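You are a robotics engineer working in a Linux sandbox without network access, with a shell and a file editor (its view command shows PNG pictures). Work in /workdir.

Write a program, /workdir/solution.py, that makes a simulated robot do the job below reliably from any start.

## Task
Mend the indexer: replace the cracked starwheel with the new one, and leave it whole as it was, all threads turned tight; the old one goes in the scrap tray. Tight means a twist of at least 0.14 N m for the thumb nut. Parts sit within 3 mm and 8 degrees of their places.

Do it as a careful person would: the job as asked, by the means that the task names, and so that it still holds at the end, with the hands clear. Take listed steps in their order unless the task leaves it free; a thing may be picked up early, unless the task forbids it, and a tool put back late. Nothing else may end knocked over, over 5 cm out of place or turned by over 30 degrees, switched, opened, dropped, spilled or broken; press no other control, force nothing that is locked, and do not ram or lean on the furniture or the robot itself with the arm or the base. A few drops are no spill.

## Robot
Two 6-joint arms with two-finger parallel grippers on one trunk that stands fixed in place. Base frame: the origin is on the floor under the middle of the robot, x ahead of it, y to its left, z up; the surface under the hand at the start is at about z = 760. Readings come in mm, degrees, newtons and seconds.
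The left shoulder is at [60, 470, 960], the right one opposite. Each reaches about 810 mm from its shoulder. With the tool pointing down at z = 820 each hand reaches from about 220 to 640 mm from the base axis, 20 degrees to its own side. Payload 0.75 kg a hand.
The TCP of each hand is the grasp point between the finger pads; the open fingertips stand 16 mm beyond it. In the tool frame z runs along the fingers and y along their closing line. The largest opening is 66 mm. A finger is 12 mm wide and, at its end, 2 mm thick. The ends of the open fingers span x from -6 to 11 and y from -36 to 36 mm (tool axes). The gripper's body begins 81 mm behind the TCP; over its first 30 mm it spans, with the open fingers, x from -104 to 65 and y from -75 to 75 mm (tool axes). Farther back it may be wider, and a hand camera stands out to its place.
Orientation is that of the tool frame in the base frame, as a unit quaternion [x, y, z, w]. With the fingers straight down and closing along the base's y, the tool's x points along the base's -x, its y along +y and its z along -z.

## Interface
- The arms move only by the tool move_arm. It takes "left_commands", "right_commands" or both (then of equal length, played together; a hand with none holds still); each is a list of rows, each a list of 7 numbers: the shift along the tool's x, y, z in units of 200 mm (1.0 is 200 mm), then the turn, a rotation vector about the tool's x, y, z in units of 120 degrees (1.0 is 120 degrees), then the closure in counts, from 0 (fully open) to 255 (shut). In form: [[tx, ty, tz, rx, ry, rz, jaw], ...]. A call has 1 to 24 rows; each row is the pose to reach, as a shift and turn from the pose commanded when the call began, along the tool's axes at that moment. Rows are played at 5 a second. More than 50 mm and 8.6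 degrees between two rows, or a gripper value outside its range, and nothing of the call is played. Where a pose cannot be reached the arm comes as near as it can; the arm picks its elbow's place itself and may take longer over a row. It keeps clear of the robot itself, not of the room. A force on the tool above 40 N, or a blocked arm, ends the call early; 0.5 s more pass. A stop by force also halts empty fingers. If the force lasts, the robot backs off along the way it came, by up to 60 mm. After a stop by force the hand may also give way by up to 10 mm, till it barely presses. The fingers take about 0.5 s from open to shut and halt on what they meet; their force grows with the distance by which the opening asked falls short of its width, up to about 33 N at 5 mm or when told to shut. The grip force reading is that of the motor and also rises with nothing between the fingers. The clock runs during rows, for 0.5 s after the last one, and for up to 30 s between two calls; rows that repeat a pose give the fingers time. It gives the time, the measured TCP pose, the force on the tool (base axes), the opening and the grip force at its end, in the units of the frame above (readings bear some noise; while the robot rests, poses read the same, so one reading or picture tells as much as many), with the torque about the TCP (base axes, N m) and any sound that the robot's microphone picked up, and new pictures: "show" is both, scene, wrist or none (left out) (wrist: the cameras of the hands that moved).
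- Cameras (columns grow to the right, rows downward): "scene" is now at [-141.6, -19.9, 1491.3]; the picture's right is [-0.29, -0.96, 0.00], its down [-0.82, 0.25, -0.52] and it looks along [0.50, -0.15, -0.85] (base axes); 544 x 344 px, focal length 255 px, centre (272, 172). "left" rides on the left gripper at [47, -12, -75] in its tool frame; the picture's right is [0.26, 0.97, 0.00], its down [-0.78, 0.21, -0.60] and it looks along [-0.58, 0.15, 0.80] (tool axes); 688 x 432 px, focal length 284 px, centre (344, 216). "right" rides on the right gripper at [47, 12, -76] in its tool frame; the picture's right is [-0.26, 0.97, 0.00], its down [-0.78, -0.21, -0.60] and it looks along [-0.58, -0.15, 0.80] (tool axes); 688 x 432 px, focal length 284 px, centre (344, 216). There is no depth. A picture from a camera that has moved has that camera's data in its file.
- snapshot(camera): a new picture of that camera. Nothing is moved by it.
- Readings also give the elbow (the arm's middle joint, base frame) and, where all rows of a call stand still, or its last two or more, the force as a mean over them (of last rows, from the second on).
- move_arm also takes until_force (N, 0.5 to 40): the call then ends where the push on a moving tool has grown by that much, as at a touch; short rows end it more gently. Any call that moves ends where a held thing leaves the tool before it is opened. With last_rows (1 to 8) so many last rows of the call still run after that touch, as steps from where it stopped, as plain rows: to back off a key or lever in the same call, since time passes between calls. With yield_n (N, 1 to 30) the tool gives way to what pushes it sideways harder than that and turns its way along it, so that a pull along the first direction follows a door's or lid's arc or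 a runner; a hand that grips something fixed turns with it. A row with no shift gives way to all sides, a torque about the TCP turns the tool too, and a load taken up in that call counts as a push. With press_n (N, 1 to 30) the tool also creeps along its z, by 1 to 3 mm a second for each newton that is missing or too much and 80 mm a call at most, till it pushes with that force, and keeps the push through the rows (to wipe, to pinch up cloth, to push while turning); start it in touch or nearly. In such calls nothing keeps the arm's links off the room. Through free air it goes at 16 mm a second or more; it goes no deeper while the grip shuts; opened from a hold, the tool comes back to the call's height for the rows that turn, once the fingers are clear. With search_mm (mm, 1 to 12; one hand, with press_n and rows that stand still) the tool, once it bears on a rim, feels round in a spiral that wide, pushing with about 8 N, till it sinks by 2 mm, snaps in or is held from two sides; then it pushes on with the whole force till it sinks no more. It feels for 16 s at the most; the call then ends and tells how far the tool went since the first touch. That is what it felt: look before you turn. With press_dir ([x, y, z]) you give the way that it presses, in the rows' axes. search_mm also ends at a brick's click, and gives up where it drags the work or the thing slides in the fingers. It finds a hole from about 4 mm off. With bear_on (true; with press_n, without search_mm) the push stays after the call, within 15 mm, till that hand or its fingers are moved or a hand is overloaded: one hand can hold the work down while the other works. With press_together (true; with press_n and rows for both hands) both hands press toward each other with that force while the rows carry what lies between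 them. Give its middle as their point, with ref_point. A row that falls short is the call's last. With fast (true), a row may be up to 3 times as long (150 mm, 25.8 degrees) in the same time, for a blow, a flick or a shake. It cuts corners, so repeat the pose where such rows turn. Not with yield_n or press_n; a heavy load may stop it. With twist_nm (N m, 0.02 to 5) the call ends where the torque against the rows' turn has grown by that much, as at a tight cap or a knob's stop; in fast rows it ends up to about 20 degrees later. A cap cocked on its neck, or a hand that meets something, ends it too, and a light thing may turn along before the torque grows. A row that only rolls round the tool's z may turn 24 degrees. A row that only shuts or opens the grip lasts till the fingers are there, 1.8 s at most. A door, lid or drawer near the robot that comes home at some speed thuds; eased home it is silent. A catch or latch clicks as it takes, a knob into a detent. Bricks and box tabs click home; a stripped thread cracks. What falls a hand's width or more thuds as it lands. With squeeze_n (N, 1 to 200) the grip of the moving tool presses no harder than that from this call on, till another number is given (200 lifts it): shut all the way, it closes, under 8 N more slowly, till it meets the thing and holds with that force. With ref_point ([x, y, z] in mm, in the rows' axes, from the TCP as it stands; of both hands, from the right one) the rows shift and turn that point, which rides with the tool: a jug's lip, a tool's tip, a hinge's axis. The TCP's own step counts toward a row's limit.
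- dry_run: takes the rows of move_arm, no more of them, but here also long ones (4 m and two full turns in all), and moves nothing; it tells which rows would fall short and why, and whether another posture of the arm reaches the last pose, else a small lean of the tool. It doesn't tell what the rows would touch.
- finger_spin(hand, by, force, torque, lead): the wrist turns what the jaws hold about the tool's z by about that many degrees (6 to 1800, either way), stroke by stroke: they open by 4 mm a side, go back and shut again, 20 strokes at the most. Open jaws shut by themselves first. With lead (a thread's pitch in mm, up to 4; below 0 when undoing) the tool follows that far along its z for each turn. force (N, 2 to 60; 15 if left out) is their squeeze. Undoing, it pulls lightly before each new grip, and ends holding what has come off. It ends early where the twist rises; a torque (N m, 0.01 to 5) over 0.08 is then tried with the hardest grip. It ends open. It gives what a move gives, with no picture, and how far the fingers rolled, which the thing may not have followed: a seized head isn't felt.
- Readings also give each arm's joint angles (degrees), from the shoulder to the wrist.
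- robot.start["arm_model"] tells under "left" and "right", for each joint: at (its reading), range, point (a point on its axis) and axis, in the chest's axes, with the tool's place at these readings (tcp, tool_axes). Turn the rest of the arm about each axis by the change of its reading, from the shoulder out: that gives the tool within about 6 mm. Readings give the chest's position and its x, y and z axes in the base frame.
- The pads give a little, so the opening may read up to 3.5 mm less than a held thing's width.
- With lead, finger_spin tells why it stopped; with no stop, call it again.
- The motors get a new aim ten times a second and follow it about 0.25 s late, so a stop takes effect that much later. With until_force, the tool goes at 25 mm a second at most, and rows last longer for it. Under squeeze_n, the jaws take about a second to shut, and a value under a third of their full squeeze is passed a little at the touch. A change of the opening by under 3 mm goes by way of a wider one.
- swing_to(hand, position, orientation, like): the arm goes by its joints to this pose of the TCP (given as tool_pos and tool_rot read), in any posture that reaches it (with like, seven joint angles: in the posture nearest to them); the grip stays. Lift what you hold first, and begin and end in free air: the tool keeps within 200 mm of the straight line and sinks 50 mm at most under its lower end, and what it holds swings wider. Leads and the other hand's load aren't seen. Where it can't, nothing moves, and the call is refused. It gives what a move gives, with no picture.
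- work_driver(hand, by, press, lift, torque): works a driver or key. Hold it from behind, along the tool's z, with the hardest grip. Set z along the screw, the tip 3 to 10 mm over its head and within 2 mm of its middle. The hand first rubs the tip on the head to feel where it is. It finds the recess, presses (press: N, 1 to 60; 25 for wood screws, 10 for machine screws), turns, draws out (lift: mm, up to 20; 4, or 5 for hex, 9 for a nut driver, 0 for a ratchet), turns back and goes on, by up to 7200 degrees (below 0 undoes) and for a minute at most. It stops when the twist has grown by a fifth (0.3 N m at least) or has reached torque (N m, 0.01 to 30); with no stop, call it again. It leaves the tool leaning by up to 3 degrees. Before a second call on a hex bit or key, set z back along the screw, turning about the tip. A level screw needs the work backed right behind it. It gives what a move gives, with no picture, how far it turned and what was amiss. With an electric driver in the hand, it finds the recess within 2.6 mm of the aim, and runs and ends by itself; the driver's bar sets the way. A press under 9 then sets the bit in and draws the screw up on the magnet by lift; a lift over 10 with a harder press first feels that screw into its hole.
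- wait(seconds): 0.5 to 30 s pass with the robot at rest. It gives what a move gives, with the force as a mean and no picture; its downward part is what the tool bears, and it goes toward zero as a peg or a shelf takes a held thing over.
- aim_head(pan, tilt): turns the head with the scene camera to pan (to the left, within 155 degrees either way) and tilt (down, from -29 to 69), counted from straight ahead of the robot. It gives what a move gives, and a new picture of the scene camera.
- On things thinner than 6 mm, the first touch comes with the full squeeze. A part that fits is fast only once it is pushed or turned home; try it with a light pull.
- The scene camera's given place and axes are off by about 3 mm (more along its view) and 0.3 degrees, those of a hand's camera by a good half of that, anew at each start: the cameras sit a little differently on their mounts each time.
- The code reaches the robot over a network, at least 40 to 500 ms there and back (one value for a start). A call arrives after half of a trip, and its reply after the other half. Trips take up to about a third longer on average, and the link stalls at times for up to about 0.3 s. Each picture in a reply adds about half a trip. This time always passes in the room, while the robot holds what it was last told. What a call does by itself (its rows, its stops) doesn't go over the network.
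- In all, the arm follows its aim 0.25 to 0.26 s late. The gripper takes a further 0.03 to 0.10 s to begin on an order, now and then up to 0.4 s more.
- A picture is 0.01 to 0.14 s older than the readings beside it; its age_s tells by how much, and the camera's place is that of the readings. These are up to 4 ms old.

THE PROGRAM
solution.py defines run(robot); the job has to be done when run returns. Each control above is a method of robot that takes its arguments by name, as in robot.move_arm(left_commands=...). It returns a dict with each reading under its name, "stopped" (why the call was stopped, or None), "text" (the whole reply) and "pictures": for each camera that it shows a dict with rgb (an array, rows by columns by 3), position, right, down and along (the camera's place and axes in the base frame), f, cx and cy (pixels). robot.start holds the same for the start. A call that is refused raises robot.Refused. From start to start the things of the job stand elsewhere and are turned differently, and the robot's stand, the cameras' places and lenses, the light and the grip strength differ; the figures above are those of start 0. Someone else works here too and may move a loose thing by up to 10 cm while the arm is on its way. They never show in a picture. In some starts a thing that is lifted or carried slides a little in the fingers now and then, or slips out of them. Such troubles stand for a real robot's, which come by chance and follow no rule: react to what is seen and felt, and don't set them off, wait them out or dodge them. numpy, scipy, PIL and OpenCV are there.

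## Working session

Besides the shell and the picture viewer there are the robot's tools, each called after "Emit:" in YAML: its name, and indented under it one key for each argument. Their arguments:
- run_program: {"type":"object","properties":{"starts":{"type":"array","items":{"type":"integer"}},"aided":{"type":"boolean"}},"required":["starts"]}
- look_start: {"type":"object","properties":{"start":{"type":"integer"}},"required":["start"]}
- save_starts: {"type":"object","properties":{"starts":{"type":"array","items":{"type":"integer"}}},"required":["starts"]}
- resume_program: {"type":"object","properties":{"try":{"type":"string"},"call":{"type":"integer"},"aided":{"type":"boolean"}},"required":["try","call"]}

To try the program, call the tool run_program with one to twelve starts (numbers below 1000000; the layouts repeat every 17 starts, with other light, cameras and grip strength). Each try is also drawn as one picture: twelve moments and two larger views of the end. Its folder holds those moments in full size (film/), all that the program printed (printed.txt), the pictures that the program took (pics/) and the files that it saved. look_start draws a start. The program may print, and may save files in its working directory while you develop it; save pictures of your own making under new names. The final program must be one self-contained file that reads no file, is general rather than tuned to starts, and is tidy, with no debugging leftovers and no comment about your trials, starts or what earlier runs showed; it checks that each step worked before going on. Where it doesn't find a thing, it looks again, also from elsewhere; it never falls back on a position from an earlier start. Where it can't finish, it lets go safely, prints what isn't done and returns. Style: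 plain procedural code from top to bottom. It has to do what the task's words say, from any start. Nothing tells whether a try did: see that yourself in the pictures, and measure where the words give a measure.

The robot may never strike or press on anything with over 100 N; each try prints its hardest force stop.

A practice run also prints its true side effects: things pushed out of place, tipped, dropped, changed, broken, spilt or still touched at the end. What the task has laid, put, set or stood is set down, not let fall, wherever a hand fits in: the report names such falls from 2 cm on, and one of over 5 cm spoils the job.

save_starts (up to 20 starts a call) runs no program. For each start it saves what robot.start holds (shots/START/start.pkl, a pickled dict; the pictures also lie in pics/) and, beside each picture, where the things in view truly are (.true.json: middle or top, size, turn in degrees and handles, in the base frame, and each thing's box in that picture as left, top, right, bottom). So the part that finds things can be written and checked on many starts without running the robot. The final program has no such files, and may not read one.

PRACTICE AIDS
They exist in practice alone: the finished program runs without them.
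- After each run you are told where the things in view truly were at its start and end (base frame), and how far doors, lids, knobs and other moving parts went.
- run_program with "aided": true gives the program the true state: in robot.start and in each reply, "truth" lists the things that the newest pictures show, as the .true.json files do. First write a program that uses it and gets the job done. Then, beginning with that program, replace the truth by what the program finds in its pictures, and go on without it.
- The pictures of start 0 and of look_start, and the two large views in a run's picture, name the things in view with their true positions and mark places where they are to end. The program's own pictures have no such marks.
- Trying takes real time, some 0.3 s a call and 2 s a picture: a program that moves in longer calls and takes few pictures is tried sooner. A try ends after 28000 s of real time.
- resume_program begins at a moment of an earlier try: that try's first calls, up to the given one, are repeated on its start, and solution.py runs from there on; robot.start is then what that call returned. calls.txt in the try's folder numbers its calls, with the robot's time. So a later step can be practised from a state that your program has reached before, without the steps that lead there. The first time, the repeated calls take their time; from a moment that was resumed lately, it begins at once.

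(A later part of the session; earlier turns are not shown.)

```bash
cd /workdir && cat src/x1.py src/x2.py; cat dev/ov.py dev/mont.py; tail -60 runs/009_start0/printed.txt
```

```text
def main(robot):
    global VERBOSE
    rig=set_up(robot); h='left'; VERBOSE=False
    c=truth(rig,'thumb nut'); w=truth(rig,'new wheel'); rig['places']['new wheel']=shift(w[0],w[1],760)
    park(rig,'right'); find_indexer(rig,h,shift(c[0],c[1],760)); arm=rig[h]
    unscrew(rig,h); track(rig,h); checkpoint(rig,'nut off')
    S=arm['site']; carry(rig,h,S@shift(-108,56,90)); set_down(rig,h,S@shift(-108,56,0))
    take_off(rig,h,'collar'); track(rig,h)
    S=arm['site']; carry(rig,h,S@shift(-108,10,90)); set_down(rig,h,S@shift(-108,10,0))
    take_off(rig,h,'old wheel'); track(rig,h)
    S=arm['site']; carry(rig,h,S@shift(-90,158,90)); set_down(rig,h,S@shift(-90,158,4))
    park(rig,h); checkpoint(rig,'bare'); VERBOSE=True
    pick(rig,'right','new wheel'); T=hand_pose(rig,'right')@rig['right']['hold']
    goal=shift(297-T[0,3],-45-T[1,3])@upright(T,0)
    carry(rig,'right',goal@shift(z=15)); set_down(rig,'right',goal@shift(z=-22)); park(rig,'right'); checkpoint(rig,'relayed')
    pick(rig,h,'new wheel')
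    carry(rig,h,S@shift(-113,-57,90)); carry(rig,h,S@shift(0,0,90)); track(rig,h)
    settle(rig,h,arm['site']@shift(z=STUD_TOP+7)@inv(arm['hold']),1.); track(rig,h); print(truth(rig,'new wheel'))
    checkpoint(rig,'over post')
def main(robot):
    global VERBOSE
    rig=restore(robot,'009_start0',185); VERBOSE=False; h='left'; arm=rig[h]
    view=survey_indexer(rig); del rig['places']['new wheel']
    for name in('scrap tray','new wheel'): survey(rig,name,[view])
    sight_indexer(rig,'right')
    for k in range(3):
        if locate(rig,'right','new wheel') and pick(rig,'right','new wheel'): break
    set_down(rig,'right',free_spot(rig,'right','new wheel',HANDS,0)); withdraw(rig,'right'); checkpoint(rig,'relayed')
    for k in range(3):
        if locate(rig,h,'new wheel') and pick(rig,h,'new wheel'): break
    carry(rig,h,arm['site'],STUD_TOP+12); track(rig,h); checkpoint(rig,'over post')
    for dx,dy in((0,0),(2.5,0),(0,-2.5),(-2,2),(0,0)):
        settle(rig,h,arm['site']@shift(dx,dy,STUD_TOP+6)@inv(arm['hold']),.8,6); track(rig,h); show(rig,h,f'AIM {dx} {dy}')
        for lv,z in((75.5,69.5),(63.5,57.5)):
            for k in range(3):
                down(rig,h,z); show(rig,h,f'down {z}')
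                if level(rig,h)[2]<lv-2.5: break
                wiggle(rig,h,3.5,0); show(rig,h,'wiggled')
                if level(rig,h)[2]<lv-2.5: break
            else: break
        if (dx,dy)==(0,0): look(rig,h)
        down(rig,h,STUD_TOP+8,4)
    checkpoint(rig,'tested')
import pickle,sys
sys.path.insert(0,'/workdir/dev')
from mont import mont
exec(open('/workdir/src/p1.py').read()+open('/workdir/src/p2.py').read()+open('/workdir/src/p3.py').read())
np.set_printoptions(precision=1,suppress=True,linewidth=200)
def views(run,start=None):
    """(call index, hand, view, hand pose, reading) for each snapshot of a run"""
    st,L=pickle.load(open(f'/workdir/runs/{run}/log.pkl','rb'))
    s0=st if 'arm_model' in st and st.get('time',0)==0 else pickle.load(open('/workdir/shots/%s/start.pkl'%(start or run.split('start')[1]),'rb'))
    class R: pass
    R.start=s0; rig=set_up(R); rig['now']={**s0,**st}; out=[]
    for i,(n,kw,r) in enumerate(L):
        rig['now']={**rig['now'],**r}
        if n=='snapshot' and kw['camera']!='scene':
            h=kw['camera']; tool=hand_pose(rig,h)@FLIP; v=make_view(r['pictures'][h],tool@rig[h]['mount']); mask_fingers(v,tool,opening(rig,h))
            out.append((i+1,h,v,hand_pose(rig,h),rig['now']))
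    return out
def overlay(view,items,s=1):
    img=cv2.resize(view['rgb'],None,fx=s,fy=s,interpolation=cv2.INTER_CUBIC)
    for (m,T),col in zip(items,[(0,255,0),(255,0,255),(0,255,255),(255,0,0)]):
        P,D=visible_edges(view,m,T,[(a,b) for a,b in items if a is not m]); px=project(view,apply(T,P))
        for u,v in (px[in_sight(view,px)]+.5)*s-.5: cv2.circle(img,(int(round(u)),int(round(v))),1 if s>1.5 else 0,col,-1)
    return img
import sys
from PIL import Image
def mont(files,out,cols=2,scale=1.0,crop=None,rot=0):
    ims=[Image.open(f).convert('RGB') if isinstance(f,str) else Image.fromarray(f) for f in files]
    if crop: ims=[i.crop(crop) for i in ims]
    if rot: ims=[i.rotate(rot) for i in ims]
    ims=[i.resize((int(i.width*scale),int(i.height*scale)),Image.LANCZOS) for i in ims]
    w=max(i.width for i in ims);h=max(i.height for i in ims)
    W=Image.new('RGB',(w*cols,h*((len(ims)+cols-1)//cols)))
    for k,i in enumerate(ims): W.paste(i,((k%cols)*w,(k//cols)*h))
    W.save(out)
  grasp collar 28.9 [-1.  -0.6 18.4  0.2 -0.1 -0.3]
  held 0.92 [  1.2   0.2 -18.3  -0.2   0.3   0.3]
  site 0.73 [ 1.2  1.   0.4 -0.  -0.1  0.3]
  put collar [307.   33.3 758.    2.5  -1.4  -2.3] (305.0, 33.0, 0.0, -90.0, 0)
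  site 0.87 [-0.1 -0.2  0.   0.   0.  -0.1]
  site 0.89 [-1.5 -0.9 -0.2  0.1  0.1 -0.2]
  grasp old wheel 22.9 [-1.  -0.5 26.6 -0.1  0.   0.2]
  held 0.91 [  0.7   0.1 -26.7  -0.1   0.1  -0. ]
  site 0.63 [ 1.8  1.8  0.2 -0.1 -0.1  0.4]
  put old wheel [333.6 177.3 762.1   2.1  -2.   -2.9] (332.0, 175.0, 4.0, -89.0, 0)
CHECKPOINT bare 185 246.9
      186 move r [ 349.7 -216.9  869.1] [ 2.3  2.9  5.9  0.6 -0.6  0. ] [-5.1, -3.3, 0.4] 66.0
  found new wheel 0.86 [ 358.8 -221.6  758.1   -0.3    2.3   13.6] (362.0, -214.0, 0.0, 16.0, 0)
      189 move r [ 363.6 -219.2  830.8] [-2.  -1.6 -0.7 -0.2  0.1  0.2] [-2.7, -1.4, 1.0] 60.1
      190 trim r [ 362.  -220.5  830.7] [-0.4 -0.3 -0.6  0.1 -0.4  0.1] [0.0, 1.3, 1.2] 60.1
  again 0.01 [-0.2 -0.7 -0.2 -0.  -0.  -0.1]
      192 move r [ 361.3 -221.9  803.1] [-0.7  0.1 -0.1 -0.2  0.   0.1] [0.9, 1.2, 2.5] 60.1
  again 0.02 [-0.1 -0.5  0.2 -0.1 -0.   0.6]
      195 move r [ 359.9 -223.5  785.1] [-0.   1.   0.1  0.  -0.1  0.2] [2.2, -0.6, 2.1] 42.1
      196 trim r [ 359.1 -223.4  784.4] [ 0.8  0.9  0.8  0.2 -0.  -0.1] [-2.8, -1.5, 1.6] 42.1
      197 trim r [ 359.  -223.2  784.3] [ 0.9  0.7  0.9  0.2 -0.  -0.1] [-3.2, -2.5, 1.0] 42.1
      198 trim r [ 360.1 -222.3  784.8] [-0.2 -0.2  0.4 -0.1  0.2 -0.1] [-0.1, -0.2, -0.2] 42.1
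  grasp new wheel 0.0 [-0.8  0.1 26.5 -0.   0.1  0.1]
      200 move r [ 358.6 -223.2  810.8] [ 0.5  0.6 -1.1 -0.   0.1 -0. ] [-0.6, -0.4, -3.3] 0.0
      201 move r [296.8 -44.9 822.2] [ 0.9  0.5  3.6  0.9  0.1 -0. ] [-3.4, -6.6, 0.4] 0.0
      202 move r [297.2 -43.  800.2] [-0.8 -1.9 -1.4 -0.3  0.4 -0.5] [-0.6, 0.9, 2.3] 0.0
      203 move r [296.5 -45.2 786.5] [-0.1  0.3  0.3 -0.2 -0.3  0.3] [-0.4, 1.2, 2.8] 0.0
      204 move r [296.1 -46.2 781.8] [ 0.3  1.3  1.  -0.  -0.4  0.5] [-2.5, -4.9, 2.2] 0.0
      205 move r [296.8 -45.4 777.6] [-0.4  0.5  1.2 -0.1 -0.2  0.5] [-0.7, -2.2, 1.6] 0.0
      206 move r [297.1 -44.8 777. ] [-0.7 -0.1 -2.2 -0.2 -0.1  0.5] [-3.0, -4.5, 6.1] 0.0
      207 move r [297.1 -44.8 777. ] [-0.7 -0.1 -6.2 -0.2 -0.1  0.1] [-2.5, -6.0, 10.2] 0.0
  put new wheel [296.9 -45.1 750.5  -0.4   2.1  -0.1] (284.0, -197.0, 0.0, 18.0, 0)
      209 move r [296.2 -45.6 820.8] [ 1.3  1.6  1.5  0.1 -0.3 -0.1] [-0.6, 0.4, -3.7] 41.6
      210 move r [295.7 -46.8 895.2] [ 0.5  1.2 -0.2  0.   0.   0. ] [0.4, -0.4, -2.8] 41.6
      211 move r [ 249.2 -299.4  982.7] [ 0.8 -0.6 -2.7 -1.4  0.5  0.3] [2.4, 4.0, 1.2] 41.6
CHECKPOINT relayed 211 281.6
      212 move l [289.3 -40.1 850.2] [ 1.8 -4.1 15.6 -2.1 -0.6  0.4] [-4.7, 11.1, -0.4] 41.9
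  found new wheel 0.07 [320.2 -61.6 766.9  -1.    1.  -16.2] (284.0, -197.0, 0.0, 18.0, 0)
      215 move l [322.3 -60.3 838.6] [-0.7 -0.3  0.3  0.1  0.  -0.4] [-6.8, 13.6, -1.2] 59.8
  again 0.05 [ 0.6  0.4 -0.7  0.1  0.3 -0.3]
      217 move l [322.6 -62.6 813.6] [-0.6  1.8 -2.5  0.4  0.2 -0.4] [1.2, -3.5, 2.3] 59.8
  again 0.05 [-0.1  0.2 -1.1 -0.   0.2  0.4]
      220 move l [320.2 -60.2 789.9] [ 1.4 -0.6  2.1 -0.5 -0.6  0.4] [-3.2, 5.1, 2.3] 41.9
      221 trim l [321.5 -62.2 789.4] [ 0.1  1.4  2.6  0.1 -0.3  0.4] [2.5, -5.4, -0.6] 41.9
      222 trim l [322.2 -60.7 789.9] [-0.6 -0.1  2.1 -0.3 -0.  -0. ] [5.8, -11.3, -2.8] 41.9
      223 trim l [321.6 -59.7 790.2] [-0.  -1.1  1.8 -0.6 -0.2 -0. ] [2.3, -3.8, -3.5] 41.9
      224 trim l [321.5 -60.2 793. ] [ 0.1 -0.6 -1.  -0.5 -0.4 -0.2] [-0.7, 2.1, -4.2] 41.9
  grasp new wheel 0.0 [ 1.7 -1.5 29.8 -0.3 -0.1  0.2]
      226 move l [323.5 -63.6 819.5] [-0.6  0.9  0.3  0.3  0.2 -0.1] [0.2, 1.3, -2.9] 0.0
      227 move l [297.3 -41.8 876.9] [-0.5  1.2 -3.3  0.5  0.4  0. ] [5.9, -12.3, -0.2] 0.0
      228 move l [412.9  12.2 877.1] [-0.4 -1.7  1.6 -0.1 -0.4 -0.5] [-8.7, 11.6, -0.6] 0.0
  held 0.03 [ -1.4   1.8 -29.7   0.3   0.2  -0.9]
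  site 0.88 [-0.2  0.  -0.1  0.  -0.1  0.1]
      230 move l [410.    8.4 871.9] [ 2.   2.3 -0.9  0.2 -0.1  0.5] [8.2, -9.7, -0.1] 0.0
      231 trim l [411.   11.  871.7] [ 1.  -0.3 -0.7 -0.3 -0.2  0.2] [-0.1, 0.9, -1.3] 0.0
      232 trim l [412.3  10.1 870.9] [-0.3  0.6  0.1  0.2  0.1  0.2] [7.7, -10.4, -0.1] 0.0
  held 0.03 [ -1.1   1.7 -29.6   0.2   0.2  -0.7]
  site 0.87 [-0.2 -0.2 -0.1 -0.1  0.  -0.1]
(284.0, -197.0, 0.0, 18.0, 0)
CHECKPOINT over post 233 305.2
```

View /workdir/start0/pics/000_scene.png

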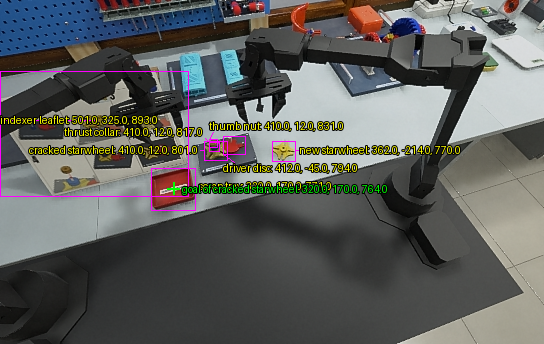

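```bash
cd /workdir && ls runs/009_start0 | head -20; grep -n "def unscrew" -A45 runs/009_start0/solution.py 2>/dev/null | head -90; head -70 runs/009_start0/printed.txt
```

```text
calls.txt
ck128.pkl
ck185.pkl
ck211.pkl
ck233.pkl
film
film.png
log.pkl
pics
printed.txt
solution.py
573:def unscrew(rig,hand):
574-    arm=rig[hand]; set_jaws(rig,hand,38)
575-    move(rig,hand,arm['site']@shift(0,0,112)@turn(-100)); track(rig,hand)
576-    for k in range(30):
577-        z=64+k/3
578-        e=settle(rig,hand,arm['site']@shift(z=z+20)@turn(-100),1.,5)
579-        if k==0: track(rig,hand)
580-        set_jaws(rig,hand,0)
581-        roll(rig,hand,120,20 if k else 8)
582-        print('stroke',k,e,opening(rig,hand),truth(rig,'thumb nut'))
583-        if k>=17:
584-            H=hand_pose(rig,hand); e=move(rig,hand,H@shift(z=10),4,touching=True)
585-            if e[2]<5: break
586-            move(rig,hand,H,touching=True)
587-        set_jaws(rig,hand,38); roll(rig,hand,-120)
588-    arm.update(holds='thumb nut',hold=shift(z=-20)); rig['on_post'].remove('thumb nut')
589-    carry(rig,hand,arm['site']@shift(z=90),5)
590-def main(robot):
591-    global VERBOSE
592-    rig=set_up(robot); h='left'; VERBOSE=False
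593-    c=truth(rig,'thumb nut'); w=truth(rig,'new wheel'); rig['places']['new wheel']=shift(w[0],w[1],760)
594-    park(rig,'right'); find_indexer(rig,h,shift(c[0],c[1],760)); arm=rig[h]
595-    unscrew(rig,h); track(rig,h); checkpoint(rig,'nut off')
596-    S=arm['site']; carry(rig,h,S@shift(-108,56,90)); set_down(rig,h,S@shift(-108,56,0))
597-    take_off(rig,h,'collar'); track(rig,h)
598-    S=arm['site']; carry(rig,h,S@shift(-108,10,90)); set_down(rig,h,S@shift(-108,10,0))
599-    take_off(rig,h,'old wheel'); track(rig,h)
600-    S=arm['site']; carry(rig,h,S@shift(-90,158,90)); set_down(rig,h,S@shift(-90,158,4))
601-    park(rig,h); checkpoint(rig,'bare'); VERBOSE=True
602-    pick(rig,'right','new wheel'); T=hand_pose(rig,'right')@rig['right']['hold']
603-    goal=shift(297-T[0,3],-45-T[1,3])@upright(T,0)
604-    carry(rig,'right',goal@shift(z=15)); set_down(rig,'right',goal@shift(z=-22)); park(rig,'right'); checkpoint(rig,'relayed')
605-    pick(rig,h,'new wheel')
606-    carry(rig,h,S@shift(-113,-57,90)); carry(rig,h,S@shift(0,0,90)); track(rig,h)
607-    settle(rig,h,arm['site']@shift(z=STUD_TOP+7)@inv(arm['hold']),1.); track(rig,h); print(truth(rig,'new wheel'))
608-    checkpoint(rig,'over post')
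indexer 0.8309982486865148 [414.9  14.8 760.    2.   -1.5  -3.1]
  site 0.9 [-1.4  1.1 -1.4  0.2  0.2  0.1]
  site 0.88 [-1.  -1.  -0.   0.1 -0.1 -0.2]
stroke 0 [0.7 0.1 0.4 0.4 0.4 0.2] 23.4 (410.0, 12.0, 64.0, 30.0, 0)
stroke 1 [-0.8  0.4  0.4  0.  -0.1  0.3] 23.4 (410.0, 12.0, 64.0, 152.0, 0)
stroke 2 [ 0.2  0.9 -0.8  0.3  0.2  0.3] 23.4 (410.0, 12.0, 65.0, -88.0, 0)
stroke 3 [ 0.   0.6  0.   0.1 -0.1 -0.1] 23.4 (410.0, 12.0, 65.0, 33.0, 0)
stroke 4 [-0.3  0.5  1.4  0.  -0.1  0.5] 23.1 (410.0, 12.0, 65.0, 153.0, 0)
stroke 5 [-0.2 -0.4 -0.4  0.1  0.   0.1] 23.1 (410.0, 12.0, 66.0, -88.0, 0)
stroke 6 [-0.1 -0.6  0.1 -0.1  0.  -0.1] 23.1 (410.0, 12.0, 66.0, 32.0, 0)
stroke 7 [-0.5  0.4  0.8 -0.1  0.   0.1] 23.1 (410.0, 12.0, 66.0, 153.0, 0)
stroke 8 [ 0.   0.1 -0.9  0.3 -0.1 -0.1] 23.1 (410.0, 12.0, 67.0, -87.0, 0)
stroke 9 [-0.7  0.4  0.2  0.1  0.  -0.4] 23.1 (410.0, 12.0, 67.0, 33.0, 0)
stroke 10 [ 0.1  0.9 -0.6  0.1  0.2  0. ] 23.4 (410.0, 12.0, 67.0, 153.0, 0)
stroke 11 [-0.1  0.1 -0.   0.1  0.   0.2] 23.1 (410.0, 12.0, 68.0, -87.0, 0)
stroke 12 [ 0.3 -0.1 -0.2 -0.1  0.   0.1] 23.1 (410.0, 12.0, 68.0, 34.0, 0)
stroke 13 [-0.2  0.5 -1.3 -0.1  0.2  0. ] 23.4 (410.0, 12.0, 68.0, 155.0, 0)
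stroke 14 [0.2 0.1 0.3 0.1 0.  0.2] 23.1 (410.0, 12.0, 69.0, -86.0, 0)
stroke 15 [-0.4 -0.5 -0.7  0.  -0.1 -0.2] 23.1 (410.0, 12.0, 69.0, 34.0, 0)
stroke 16 [-0.2 -0.1  0.   0.1  0.   0.5] 23.1 (410.0, 12.0, 69.0, 154.0, 0)
stroke 17 [-0.1 -0.   0.8 -0.   0.1  0.1] 23.1 (410.0, 12.0, 70.0, -86.0, 0)
  held 0.59 [  0.2  -0.1 -20.1   0.    0.1   0. ]
  site 0.81 [ 1.1  1.8 -0.1  0.2 -0.1  0.2]
CHECKPOINT nut off 128 175.0
  put thumb nut [309.3  78.4 758.2   2.5  -1.6  -3. ] (307.0, 79.0, 0.0, -104.0, 0)
  site 0.87 [-0.  -1.2  0.5 -0.1  0.1  0. ]
  site 0.87 [-1.2 -0.7 -0.4 -0.   0.1 -0.3]
  grasp collar 28.9 [-1.  -0.6 18.4  0.2 -0.1 -0.3]
  held 0.92 [  1.2   0.2 -18.3  -0.2   0.3   0.3]
  site 0.73 [ 1.2  1.   0.4 -0.  -0.1  0.3]
  put collar [307.   33.3 758.    2.5  -1.4  -2.3] (305.0, 33.0, 0.0, -90.0, 0)
  site 0.87 [-0.1 -0.2  0.   0.   0.  -0.1]
  site 0.89 [-1.5 -0.9 -0.2  0.1  0.1 -0.2]
  grasp old wheel 22.9 [-1.  -0.5 26.6 -0.1  0.   0.2]
  held 0.91 [  0.7   0.1 -26.7  -0.1   0.1  -0. ]
  site 0.63 [ 1.8  1.8  0.2 -0.1 -0.1  0.4]
  put old wheel [333.6 177.3 762.1   2.1  -2.   -2.9] (332.0, 175.0, 4.0, -89.0, 0)
CHECKPOINT bare 185 246.9
      186 move r [ 349.7 -216.9  869.1] [ 2.3  2.9  5.9  0.6 -0.6  0. ] [-5.1, -3.3, 0.4] 66.0
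  found new wheel 0.86 [ 358.8 -221.6  758.1   -0.3    2.3   13.6] (362.0, -214.0, 0.0, 16.0, 0)
      189 move r [ 363.6 -219.2  830.8] [-2.  -1.6 -0.7 -0.2  0.1  0.2] [-2.7, -1.4, 1.0] 60.1
      190 trim r [ 362.  -220.5  830.7] [-0.4 -0.3 -0.6  0.1 -0.4  0.1] [0.0, 1.3, 1.2] 60.1
  again 0.01 [-0.2 -0.7 -0.2 -0.  -0.  -0.1]
      192 move r [ 361.3 -221.9  803.1] [-0.7  0.1 -0.1 -0.2  0.   0.1] [0.9, 1.2, 2.5] 60.1
  again 0.02 [-0.1 -0.5  0.2 -0.1 -0.   0.6]
      195 move r [ 359.9 -223.5  785.1] [-0.   1.   0.1  0.  -0.1  0.2] [2.2, -0.6, 2.1] 42.1
      196 trim r [ 359.1 -223.4  784.4] [ 0.8  0.9  0.8  0.2 -0.  -0.1] [-2.8, -1.5, 1.6] 42.1
      197 trim r [ 359.  -223.2  784.3] [ 0.9  0.7  0.9  0.2 -0.  -0.1] [-3.2, -2.5, 1.0] 42.1
      198 trim r [ 360.1 -222.3  784.8] [-0.2 -0.2  0.4 -0.1  0.2 -0.1] [-0.1, -0.2, -0.2] 42.1
  grasp new wheel 0.0 [-0.8  0.1 26.5 -0.   0.1  0.1]
      200 move r [ 358.6 -223.2  810.8] [ 0.5  0.6 -1.1 -0.   0.1 -0. ] [-0.6, -0.4, -3.3] 0.0
      201 move r [296.8 -44.9 822.2] [ 0.9  0.5  3.6  0.9  0.1 -0. ] [-3.4, -6.6, 0.4] 0.0
      202 move r [297.2 -43.  800.2] [-0.8 -1.9 -1.4 -0.3  0.4 -0.5] [-0.6, 0.9, 2.3] 0.0
      203 move r [296.5 -45.2 786.5] [-0.1  0.3  0.3 -0.2 -0.3  0.3] [-0.4, 1.2, 2.8] 0.0
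      204 move r [296.1 -46.2 781.8] [ 0.3  1.3  1.  -0.  -0.4  0.5] [-2.5, -4.9, 2.2] 0.0
      205 move r [296.8 -45.4 777.6] [-0.4  0.5  1.2 -0.1 -0.2  0.5] [-0.7, -2.2, 1.6] 0.0
      206 move r [297.1 -44.8 777. ] [-0.7 -0.1 -2.2 -0.2 -0.1  0.5] [-3.0, -4.5, 6.1] 0.0
      207 move r [297.1 -44.8 777. ] [-0.7 -0.1 -6.2 -0.2 -0.1  0.1] [-2.5, -6.0, 10.2] 0.0
  put new wheel [296.9 -45.1 750.5  -0.4   2.1  -0.1] (284.0, -197.0, 0.0, 18.0, 0)
      209 move r [296.2 -45.6 820.8] [ 1.3  1.6  1.5  0.1 -0.3 -0.1] [-0.6, 0.4, -3.7] 41.6
      210 move r [295.7 -46.8 895.2] [ 0.5  1.2 -0.2  0.   0.   0. ] [0.4, -0.4, -2.8] 41.6
      211 move r [ 249.2 -299.4  982.7] [ 0.8 -0.6 -2.7 -1.4  0.5  0.3] [2.4, 4.0, 1.2] 41.6
CHECKPOINT relayed 211 281.6
      212 move l [289.3 -40.1 850.2] [ 1.8 -4.1 15.6 -2.1 -0.6  0.4] [-4.7, 11.1, -0.4] 41.9
  found new wheel 0.07 [320.2 -61.6 766.9  -1.    1.  -16.2] (284.0, -197.0, 0.0, 18.0, 0)
      215 move l [322.3 -60.3 838.6] [-0.7 -0.3  0.3  0.1  0.  -0.4] [-6.8, 13.6, -1.2] 59.8
  again 0.05 [ 0.6  0.4 -0.7  0.1  0.3 -0.3]
      217 move l [322.6 -62.6 813.6] [-0.6  1.8 -2.5  0.4  0.2 -0.4] [1.2, -3.5, 2.3] 59.8
  again 0.05 [-0.1  0.2 -1.1 -0.   0.2  0.4]
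      220 move l [320.2 -60.2 789.9] [ 1.4 -0.6  2.1 -0.5 -0.6  0.4] [-3.2, 5.1, 2.3] 41.9
```

```bash
cd /workdir && cat runs/013_start0/printed.txt | cut -c1-220; cat runs/014_start0/printed.txt | cut -c1-220
```

```text
  sight collar 0.93 [312.   36.3 757.2   2.1  -1.5  -2.9] (305.0, 33.0, 0.0, -90.0, 0)
  closer collar 0.89 [308.3  35.1 757.4   2.5  -1.  -30. ]
  closer collar 0.90 [307.2  33.6 757.8   2.6  -1.1 -30. ]
  grasp collar 28.60 [ -0.2   0.  -18.4   0.1   0.    0.2]
  held 0.91 [ -0.5   0.2 -18.4   0.1   1.5   0.2]
  site 0.77 [-0.   0.9 -0.  -0.   0.3  0. ]
  held 0.93 [ -0.5   0.2 -18.3   0.    1.6   0.2]
  site 0.80 [ 0.2 -0.8  0.   0.2 -0.2 -0.3]
  AIM [ 0.4  1.7 80.5 -0.2 -0.1  0.4] [8.3, -12.7, -0.8] [0.01, 0.04, 0.07] (410.0, 14.0, 81.0, -64.0, 1)
  held 0.89 [ -0.5   0.2 -18.3   0.    1.7   0.2]
  site 0.80 [ 0.1  0.3  0.1 -0.   0.   0.1]
  AIM [ 0.7  0.1 82.6 -0.6  0.   0.2] [0.5, -0.6, -0.2] [0.08, -0.01, 0.01] (411.0, 12.0, 83.0, -64.0, 1)
  down 75.5 [ 1.3 -1.9 74.  -0.8 -0.2  0.1] [-1.6, 1.1, 4.5] [0.02, 0.07, 0.01] (411.0, 11.0, 74.0, -64.0, 2)
  wiggled [ 0.3  0.8 66.2 -0.3  0.3  0.2] [-4.3, 5.7, -0.6] [-0.02, 0.03, -0.05] (411.0, 13.0, 67.0, -64.0, 1)
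  down 63.5 [ 0.  -1.1 61.  -0.6  0.4  0.1] [-1.6, 1.8, 3.2] [0.11, 0.03, 0.02] (411.0, 12.0, 62.0, -64.0, 1)
  seat [-0.5 -2.  49.9 -0.5  0.6  0.1] [0.1, -0.8, 6.6] [0.17, 0.14, -0.07] (410.0, 12.0, 51.0, -64.0, 1)
  site 0.71 [ 0.1 -0.  -0.  -0.1 -0.1  0.2]
  on post collar 0.84 [ 0.2 -0.5 50.4  0.1  0.   0. ] (410.0, 12.0, 51.0, -64.0, 0)
  sight thumb nut 0.92 [314.6  82.7 755.8   2.2  -1.4  -2.8] (307.0, 79.0, 0.0, -104.0, 0)
  closer thumb nut 0.80 [310.5  80.2 755.8   2.7  -0.2 -60. ]
  closer thumb nut 0.79 [310.   78.9 756.4   2.7  -0.2 -60. ]
  grasp thumb nut 23.40 [ -0.2   0.  -19.9   0.    0.1  -0.2]
  held 0.70 [  0.    0.1 -19.2   0.    0.5  -0.2]
  site 0.76 [-0.4  0.5  0.2  0.2  0.1 -0. ]
  held 0.78 [ -0.4   0.3 -18.4  -0.    0.4  -0.2]
  site 0.81 [ 0.1 -0.5  0.  -0.  -0.1 -0.1]
  AIM [-1.1  0.  83.1 -0.1 -0.3  0.2] [5.4, -5.3, -1.3] [-0.06, -0.03, -0.08] (409.0, 12.0, 84.0, -47.0, 1)
CHECKPOINT nut over 333 456.5
  down 75.5 [-0.5 -0.3 71.8 -0.1 -0.4  0.2] [1.7, -2.3, 1.3] [0.01, 0.04, -0.02] (409.0, 12.0, 73.0, -47.0, 1)
  on stud [-0.  -0.3 68.8 -0.1 -0.4  0.2] [1.1, 0.3, 5.0] [0.08, 0.12, 0.01] (410.0, 12.0, 70.0, -47.0, 0)
  -99.05
  rolled [ -0.2  -1.1  68.3   0.5  -0.6 -98.9] [-0.3, -0.7, 6.6] [-0.17, 0.19, 0.13] (410.0, 12.0, 69.0, -145.0, 0)
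  1 -119.77 [-0.12, -0.15, 0.08] (410.0, 12.0, 69.0, 95.0, 0)
  2 -119.57 [0.02, 0.29, 0.09] (410.0, 12.0, 69.0, -25.0, 0)
  3 -119.32 [0.13, 0.19, 0.14] (410.0, 12.0, 68.0, -144.0, 0)
  4 -119.20 [-0.13, -0.01, 0.09] (410.0, 12.0, 68.0, 96.0, 0)
  5 -118.94 [0.08, 0.29, 0.13] (410.0, 12.0, 68.0, -23.0, 0)
  6 -119.00 [-0.28, 0.01, 0.07] (410.0, 12.0, 67.0, -143.0, 0)
  7 -118.94 [-0.01, 0.08, 0.12] (410.0, 12.0, 67.0, 96.0, 0)
  8 -119.09 [0.09, 0.27, 0.08] (410.0, 12.0, 67.0, -24.0, 0)
  9 -118.90 [-0.03, 0.27, 0.1] (410.0, 12.0, 66.0, -143.0, 0)
  10 -119.48 [-0.01, 0.23, 0.1] (410.0, 12.0, 66.0, 96.0, 0)
  11 -118.98 [-0.02, 0.18, 0.1] (410.0, 12.0, 66.0, -23.0, 0)
  12 -119.57 [-0.1, 0.05, 0.08] (410.0, 12.0, 65.0, -143.0, 0)
  13 -119.31 [-0.17, 0.0, 0.08] (410.0, 12.0, 65.0, 96.0, 0)
CHECKPOINT near tight 419 576.0
  14 -119.28 [-0.01, 0.35, 0.12] (410.0, 12.0, 65.0, -24.0, 0)
  15 -119.72 [-0.01, 0.09, 0.13] (410.0, 12.0, 64.0, -144.0, 0)
  16 -119.40 [-0.06, 0.14, 0.13] (410.0, 12.0, 64.0, 97.0, 0)
  17 -119.56 [-0.06, -0.01, 0.14] (410.0, 12.0, 64.0, -23.0, 0)
      STOP 450 stopped in row 6 (left hand): the torque grew by the amount asked; the commanded pose is now the measured one
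  18 -26.21 [0.06, 0.04, -0.19] (410.0, 12.0, 64.0, -47.0, 0)
CHECKPOINT stopped 450 630.4
  after stop -8.74 [410.8  11.7 842.1] [0.07, 0.01, -0.11] [-0.5, -1.4, 0.0] 23.40 (410.0, 12.0, 64.0, -48.0, 0) 
  step 1 -8.85 [410.8  11.7 842.1] [0.12, 0.03, 0.13] [1.9, -3.1, 0.0] 23.40 (410.0, 12.0, 64.0, -48.0, 0) 
  step 1 -9.43 [411.   11.7 842.1] [0.2, -0.04, 0.42] [2.6, -4.5, 1.9] 23.40 (410.0, 12.0, 64.0, -48.0, 0) 
  step 1 -10.35 [411.1  11.7 842.1] [0.13, 0.01, 0.49] [3.4, -6.5, 1.2] 23.40 (410.0, 12.0, 64.0, -48.0, 0) 
  step 1 -11.16 [411.1  11.7 842.1] [-0.16, -0.03, 0.46] [-7.3, 8.9, -0.6] 23.40 (410.0, 12.0, 64.0, -48.0, 0) 
  step 1 -12.19 [411.2  11.7 842.1] [0.21, 0.0, 0.45] [3.5, -5.3, 1.3] 23.70 (410.0, 12.0, 64.0, -48.0, 0) 
  step 1 -13.23 [411.1  11.7 842.2] [-0.21, -0.03, 0.43] [-6.8, 8.1, -0.4] 23.70 (410.0, 12.0, 64.0, -48.0, 0) 
  step 1 -14.27 [411.3  11.6 842.1] [0.17, -0.05, 0.41] [2.8, -4.5, 0.5] 23.70 (410.0, 12.0, 64.0, -48.0, 0) 
  step 1 -15.30 [411.1  11.6 842.2] [-0.18, -0.06, 0.37] [-7.6, 9.0, -1.9] 23.70 (410.0, 12.0, 64.0, -48.0, 0) 
  step 4 -19.48 [411.   11.6 842.2] [-0.2, -0.03, 0.37] [-5.5, 6.3, -1.0] 23.90 (410.0, 12.0, 64.0, -48.0, 0) 
  step 4 -23.44 [411.3  11.5 842.1] [-0.22, 0.0, 0.27] [-6.1, 7.3, -0.3] 23.90 (410.0, 12.0, 64.0, -48.0, 0) 
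  step 4 -27.55 [411.2  11.5 842.1] [-0.2, 0.0, 0.23] [-2.7, 1.8, -0.1] 23.70 (410.0, 12.0, 64.0, -48.0, 0) 
  step 4 -31.68 [411.   11.5 842.1] [-0.23, 0.01, 0.17] [-3.7, 4.7, 0.5] 23.40 (410.0, 12.0, 64.0, -48.0, 0) 
  step 4 -35.52 [411.   11.5 842.1] [-0.18, -0.09, 0.21] [-6.8, 8.0, -0.2] 23.10 (410.0, 12.0, 64.0, -48.0, 0) 
  step 4 -39.14 [410.5  11.8 842. ] [0.14, 0.02, 0.5] [5.9, -9.8, 3.4] 23.40 (410.0, 12.0, 64.0, -48.0, 0) 
  step 4 -43.05 [409.9  12.4 842.2] [-0.17, 0.03, 0.41] [-7.6, 10.0, -0.5] 23.40 (410.0, 12.0, 64.0, -48.0, 0) 
  step 4 -47.15 [409.5  12.9 842.1] [-0.01, 0.02, 0.5] [-1.9, 1.3, 2.3] 23.70 (410.0, 12.0, 64.0, -48.0, 0) 
```

```bash
cd /workdir && grep -n "def take_off" -A22 runs/009_start0/solution.py; sed -n '/^def main/,$p' runs/012_start0/solution.py; cat runs/012_start0/printed.txt | cut -c1-200 | head -60
```

```text
566:def take_off(rig,hand,name):
567-    arm=rig[hand]; part=PARTS[name]
568-    move(rig,hand,shift(z=TABLE_Z+115-hand_pose(rig,hand)[2,3])@hand_pose(rig,hand))
569-    move(rig,hand,arm['site']@shift(-10,0,112)); track(rig,hand)
570-    settle(rig,hand,arm['site']@shift(z=part['seat']+part['grip']+10),2,10); track(rig,hand)
571-    grasp(rig,hand,name,arm['site']@shift(z=part['seat'])); rig['on_post'].remove(name)
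572-    for z in range(part['seat']+15,100,15): carry(rig,hand,arm['site']@shift(z=z),5)
573-def unscrew(rig,hand):
574-    arm=rig[hand]; set_jaws(rig,hand,38)
575-    move(rig,hand,arm['site']@shift(0,0,112)@turn(-100)); track(rig,hand)
576-    for k in range(30):
577-        z=64+k/3
578-        e=settle(rig,hand,arm['site']@shift(z=z+20)@turn(-100),1.,5)
579-        if k==0: track(rig,hand)
580-        set_jaws(rig,hand,0)
581-        roll(rig,hand,120,20 if k else 8)
582-        print('stroke',k,e,opening(rig,hand),truth(rig,'thumb nut'))
583-        if k>=17:
584-            H=hand_pose(rig,hand); e=move(rig,hand,H@shift(z=10),4,touching=True)
585-            if e[2]<5: break
586-            move(rig,hand,H,touching=True)
587-        set_jaws(rig,hand,38); roll(rig,hand,-120)
588-    arm.update(holds='thumb nut',hold=shift(z=-20)); rig['on_post'].remove('thumb nut')
def main(robot):
    global VERBOSE
    rig=restore(robot,'011_start0',275); VERBOSE=False; h='left'; arm=rig[h]
    aim_post(rig,h,turn(3))
    pass_ledge(rig,h,75.5); pass_ledge(rig,h,63.5); pass_ledge(rig,h,38.8,5,1.5); down(rig,h,27); show(rig,h,'seat')
    let_go(rig,h); rig['on_post'].append('new wheel'); del rig['places']['new wheel']; track(rig,h); note(truth(rig,'new wheel'))
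    checkpoint(rig,'wheel on')
    for name in('collar','thumb nut'):
        for k in range(3):
            if locate(rig,h,name) and pick(rig,h,name): break
        carry(rig,h,arm['site'],STUD_TOP+12); track(rig,h); aim_post(rig,h)
        if name=='thumb nut': checkpoint(rig,'nut over')
        pass_ledge(rig,h,75.5)
        if name=='collar':
            pass_ledge(rig,h,63.5); down(rig,h,47); show(rig,h,'seat')
            let_go(rig,h); rig['on_post'].append(name); del rig['places'][name]; track(rig,h); note(truth(rig,name))
    down(rig,h,66); show(rig,h,'on stud')
    note(roll(rig,h,-100,10)); show(rig,h,'rolled')
    for k in range(1,24):
        set_jaws(rig,h,38); roll(rig,h,120)
        settle(rig,h,arm['site']@shift(z=max(64,69.7-k/3)+20)@turn(20),1.,5)
        set_jaws(rig,h,0)
        if k<3: move(rig,h,hand_pose(rig,h)@shift(z=-3),touching=True)
        if k==14: checkpoint(rig,'near tight')
        a=roll(rig,h,-120,20 if k<14 else 5,twist_nm=.3); note(k,a,rig['now'][h+'_wrist_torque'],truth(rig,'thumb nut'))
        if a>-110: break
    checkpoint(rig,'stopped')
  held 0.34 [ -1.3   0.2 -26.7  -0.2   1.1  -1. ]
  site 0.71 [-0.6 -0.2  0.1  0.   0.   0.1]
  AIM [ 0.5  0.8 81.3  0.1  0.1  2.5] [-4.1, 6.5, 0.0] [0.0, 0.06, -0.08] (410.0, 13.0, 81.0, -4.0, 0)
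  down 75.5 [ 1.3 -0.1 69.6  0.   0.1  2.7] [1.6, -3.2, 1.6] [0.07, 0.05, -0.03] (411.0, 12.0, 69.0, -4.0, 0)
  down 63.5 [ 1.  -1.5 62.5  0.   0.1  2.7] [-4.2, 3.5, 5.4] [0.05, 0.03, 0.0] (411.0, 11.0, 62.0, -4.0, 0)
  wiggled [-0.  -1.2 52.1  0.1  0.2  3. ] [4.4, -6.0, 0.5] [-0.02, 0.08, -0.01] (410.0, 12.0, 52.0, -3.0, 0)
  down 38.8 [-0.2 -2.  39.2  0.   0.1  3. ] [-9.8, 11.4, 6.6] [-0.22, -0.05, -0.02] (410.0, 12.0, 39.0, -3.0, 0)
  wiggled [-0.1 -1.5 31.9  0.   0.4  2.9] [-3.7, 4.1, 1.7] [-0.1, 0.07, -0.21] (410.0, 12.0, 32.0, 1.0, 1)
  seat [-0.4 -1.7 30.9  0.   0.4  2.9] [1.0, -1.7, 8.1] [0.07, 0.29, -0.19] (410.0, 12.0, 30.0, 1.0, 1)
  site 0.83 [ 0.1 -0.6  0.  -0.2 -0.  -0.1]
  (410.0, 12.0, 31.0, 0.0, 0)
CHECKPOINT wheel on 286 395.1
  sight collar 0.92 [312.5  35.5 757.6   2.1  -1.6   0. ] (305.0, 33.0, 0.0, -90.0, 0)
  closer collar 0.88 [308.5  35.4 757.5   2.1  -1.6   0. ]
  closer collar 0.90 [307.4  33.9 757.8   2.1  -1.6   0. ]
  grasp collar 28.60 [ -0.4   0.  -17.5   0.    0.1   0. ]
  held 0.87 [ -0.5   0.2 -17.5   0.    0.3   0. ]
  site 0.78 [ 0.5  0.4 -0.2 -0.   0.1 -0. ]
  held 0.90 [ -0.6   0.2 -17.4   0.    0.4   0. ]
  site 0.78 [-0.6 -0.   0.   0.1  0.1 -0.1]
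  AIM [ 0.4  0.3 80.4  0.2  0.1  0.1] [4.0, -5.2, -2.0] [-0.03, -0.04, -0.06] (410.0, 12.0, 81.0, -95.0, 0)
  down 75.5 [ 0.2 -0.5 71.6  0.1  0.1  0.1] [2.8, -1.9, 1.5] [0.01, 0.1, -0.03] (411.0, 12.0, 72.0, -95.0, 0)
  down 63.5 [ 0.2 -1.  61.1  0.2  0.2  0. ] [1.0, -1.2, 4.4] [0.1, 0.07, 0.01] (411.0, 12.0, 62.0, -95.0, 0)
  wiggled [-0.8 -0.8 54.5  0.   0.6  0.4] [-0.5, -0.5, 1.0] [-0.08, -0.02, 0.0] (410.0, 12.0, 55.0, -94.0, 1)
  seat [-0.8 -1.1 50.   0.   0.6  0.2] [-2.0, 3.5, 4.1] [0.02, 0.03, 0.02] (410.0, 12.0, 51.0, -94.0, 1)
  site 0.84 [ 0.  -0.   0.1 -0.  -0.3  0.1]
  (410.0, 12.0, 51.0, -94.0, 0)
  sight thumb nut 0.91 [315.4  81.9 757.2   2.1  -1.5   0. ] (307.0, 79.0, 0.0, -104.0, 0)
  closer thumb nut 0.83 [311.3  81.2 757.1   2.1  -1.5   0. ]
  closer thumb nut 0.75 [309.8  79.3 757.5   2.1  -1.5   0. ]
  grasp thumb nut 13.30 [ -0.2   0.  -20.7   0.3  -0.1  -0.1]
  sight thumb nut 0.48 [342.5  97.2 758.    2.1  -1.5   0. ] (282.0, 73.0, 116.0, 51.0, 91)
  sight thumb nut 0.34 [219.8 150.9 754.5   2.1  -1.5   0. ] (282.0, 73.0, 116.0, 51.0, 91)
  sight thumb nut 0.09 [324.4  70.2 767.9   2.1  -1.5   0. ] (282.0, 73.0, 116.0, 51.0, 91)
  sight thumb nut 0.56 [300.7 136.7 749.6   2.1  -1.5   0. ] (239.0, 135.0, 116.0, 43.0, 90)
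  closer thumb nut 0.08 [300.7 135.5 749.5   2.1  -1.5   0. ]
  sight thumb nut 0.41 [335.8 144.4 760.5   2.1  -1.5   0. ] (178.0, 239.0, -760.0, 112.0, 180)
  sight thumb nut 0.34 [381.1 133.8 763.2   2.1  -1.5   0. ] (178.0, 239.0, -760.0, 112.0, 180)
  sight thumb nut 0.46 [364.8 140.9 763.6   2.1  -1.5   0. ] (178.0, 239.0, -760.0, 112.0, 180)
  sight thumb nut 0.35 [291.3 147.4 755.2   2.1  -1.5   0. ] (178.0, 239.0, -760.0, 112.0, 180)
  sight thumb nut 0.49 [329.  136.1 764.9   2.1  -1.5   0. ] (178.0, 239.0, -760.0, 112.0, 180)
  sight thumb nut 0.42 [364.4 158.3 759.5   2.1  -1.5   0. ] (178.0, 239.0, -760.0, 112.0, 180)
  sight thumb nut 0.44 [371.5 159.3 751.7   2.1  -1.5   0. ] (178.0, 239.0, -760.0, 112.0, 180)
  sight thumb nut 0.00 [306.6 131.6 763.9   2.1  -1.5   0. ] (178.0, 239.0, -760.0, 112.0, 180)
  sight thumb nut 0.47 [379.2 143.  758.7   2.1  -1.5   0. ] (178.0, 239.0, -760.0, 112.0, 180)
  sight thumb nut 0.49 [372.9 170.9 755.1   2.1  -1.5   0. ] (178.0, 239.0, -760.0, 112.0, 180)
  sight thumb nut 0.62 [366.2 167.1 761.9   2.1  -1.5   0. ] (178.0, 239.0, -760.0, 112.0, 180)
  closer thumb nut 0.16 [366.5 166.1 762.    2.1  -1.5   0. ]
Traceback (most recent call last):
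  File "solution.py", line 788, in run
    try: main(L)
         ~~~~^^^
  File "solution.py", line 830, in main
    carry(rig,h,arm['site'],STUD_TOP+12); track(rig,h); aim_post(rig,h)
    ~~~~~^^^^^^^^^^^^^^^^^^^^^^^^^^^^^^^
  File "solution.py", line 704, in carry
```

```bash
cd /workdir && python3 - <<'E'
import pickle,json,glob
st,L=pickle.load(open('runs/014_start0/log.pkl','rb'))
print(L[-1][2].keys()); print(L[-1][2]['text'])
print(open(glob.glob('shots/1/pics/*scene*.true.json')[0]).read()[:3000] if glob.glob('shots/1/pics/*scene*.true.json') else glob.glob('shots/1/*'))
E
```

```text
dict_keys(['stopped', 'text', 'time', 'left_tool_pos', 'left_tool_rot', 'left_contact_force', 'left_mean force', 'left_wrist_torque', 'left_grip_width', 'left_gripper_force', 'left_joint angles', 'left_elbow', 'right_tool_pos', 'right_tool_rot', 'right_contact_force', 'right_mean force', 'right_wrist_torque', 'right_grip_width', 'right_gripper_force', 'right_joint angles', 'right_elbow', 'chest position', 'chest axes', 'head pan, tilt', 'truth', 'pictures'])
time: 663.2
left_tool_pos: [409.5, 12.9, 842.1]
left_tool_rot: [0.4, 0.916, 0.024, -0.001]
left_contact_force: [-1.9, 1.3, 2.3]
left_mean force: [-2.17, 1.26, 2.21]
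left_wrist_torque: [-0.01, 0.02, 0.5]
left_grip_width: 23.7
left_gripper_force: 33.1
left_joint angles: [53.4, 56.3, 0.0, 40.5, -2.4, 84.7, 6.4]
left_elbow: [228.0, 242.9, 1077.1]
right_tool_pos: [227.3, -339.7, 983.5]
right_tool_rot: [0.0, 1.0, 0.009, 0.004]
right_contact_force: [-0.3, 0.9, 0.0]
right_mean force: [-0.15, -0.01, 0.16]
right_wrist_torque: [0.01, 0.0, -0.03]
right_grip_width: 38.7
right_gripper_force: 0.1
right_joint angles: [37.4, -26.9, 0.0, 130.7, 0.6, 75.3, 37.2]
right_elbow: [-6.0, -520.0, 1253.9]
chest position: [-0.2, 0.1, 959.9]
chest axes: [[1.0, 0.0, 0.0001], [0.0, 1.0, -0.0001], [-0.0001, 0.0001, 1.0]]
head pan, tilt: [-0.1, 52.0]
{"time_s": 0.0, "things": [{"name": "new starwheel", "centre": [378.0, -336.0, 770.0], "size": [69.0, 69.0, 20.0], "yaw": -124.0, "tilt": 0, "foot_top_z": [760.0, 780.0], "box": [376, 202, 403, 225]}, {"name": "thrust collar", "centre": [410.0, -38.0, 817.0], "size": [30.0, 30.0, 12.0], "yaw": -90.0, "tilt": 0, "foot_top_z": [811.0, 823.0], "box": [290, 187, 300, 195]}, {"name": "thumb nut", "centre": [410.0, -38.0, 831.0], "size": [25.0, 25.0, 14.0], "yaw": -90.0, "tilt": 0, "foot_top_z": [824.0, 838.0], "box": [291, 183, 299, 191]}, {"name": "cracked starwheel", "centre": [410.0, -38.0, 801.0], "size": [69.0, 69.0, 20.0], "yaw": -90.0, "tilt": 0, "foot_top_z": [791.0, 811.0], "box": [283, 185, 306, 204]}, {"name": "scrap tray", "top": [320.0, 120.0, 764.0], "size": [116.0, 106.0], "yaw": -90.0}, {"name": "scrap tray", "centre": [320.0, 120.0, 771.0], "size": [125.0, 115.0, 22.0], "yaw": -90.0, "tilt": 0, "foot_top_z": [760.0, 782.0], "box": [217, 202, 263, 240]}, {"name": "indexer leaflet", "centre": [494.0, 272.0, 893.0], "size": [420.0, 193.0, 265.0], "yaw": -89.0, "tilt": 0, "foot_top_z": [760.0, 1025.0], "box": [121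, 101, 266, 201]}, {"name": "driver disc", "centre": [412.0, -95.0, 794.0], "moves": "turns", "axis": [0.0, 0.0, 1.0], "pivot": [410.0, -94.0, 791.0], "now": 0.0, "shut_open": [0.0, 360.0], "box": [303, 184, 326, 203]}]}
```

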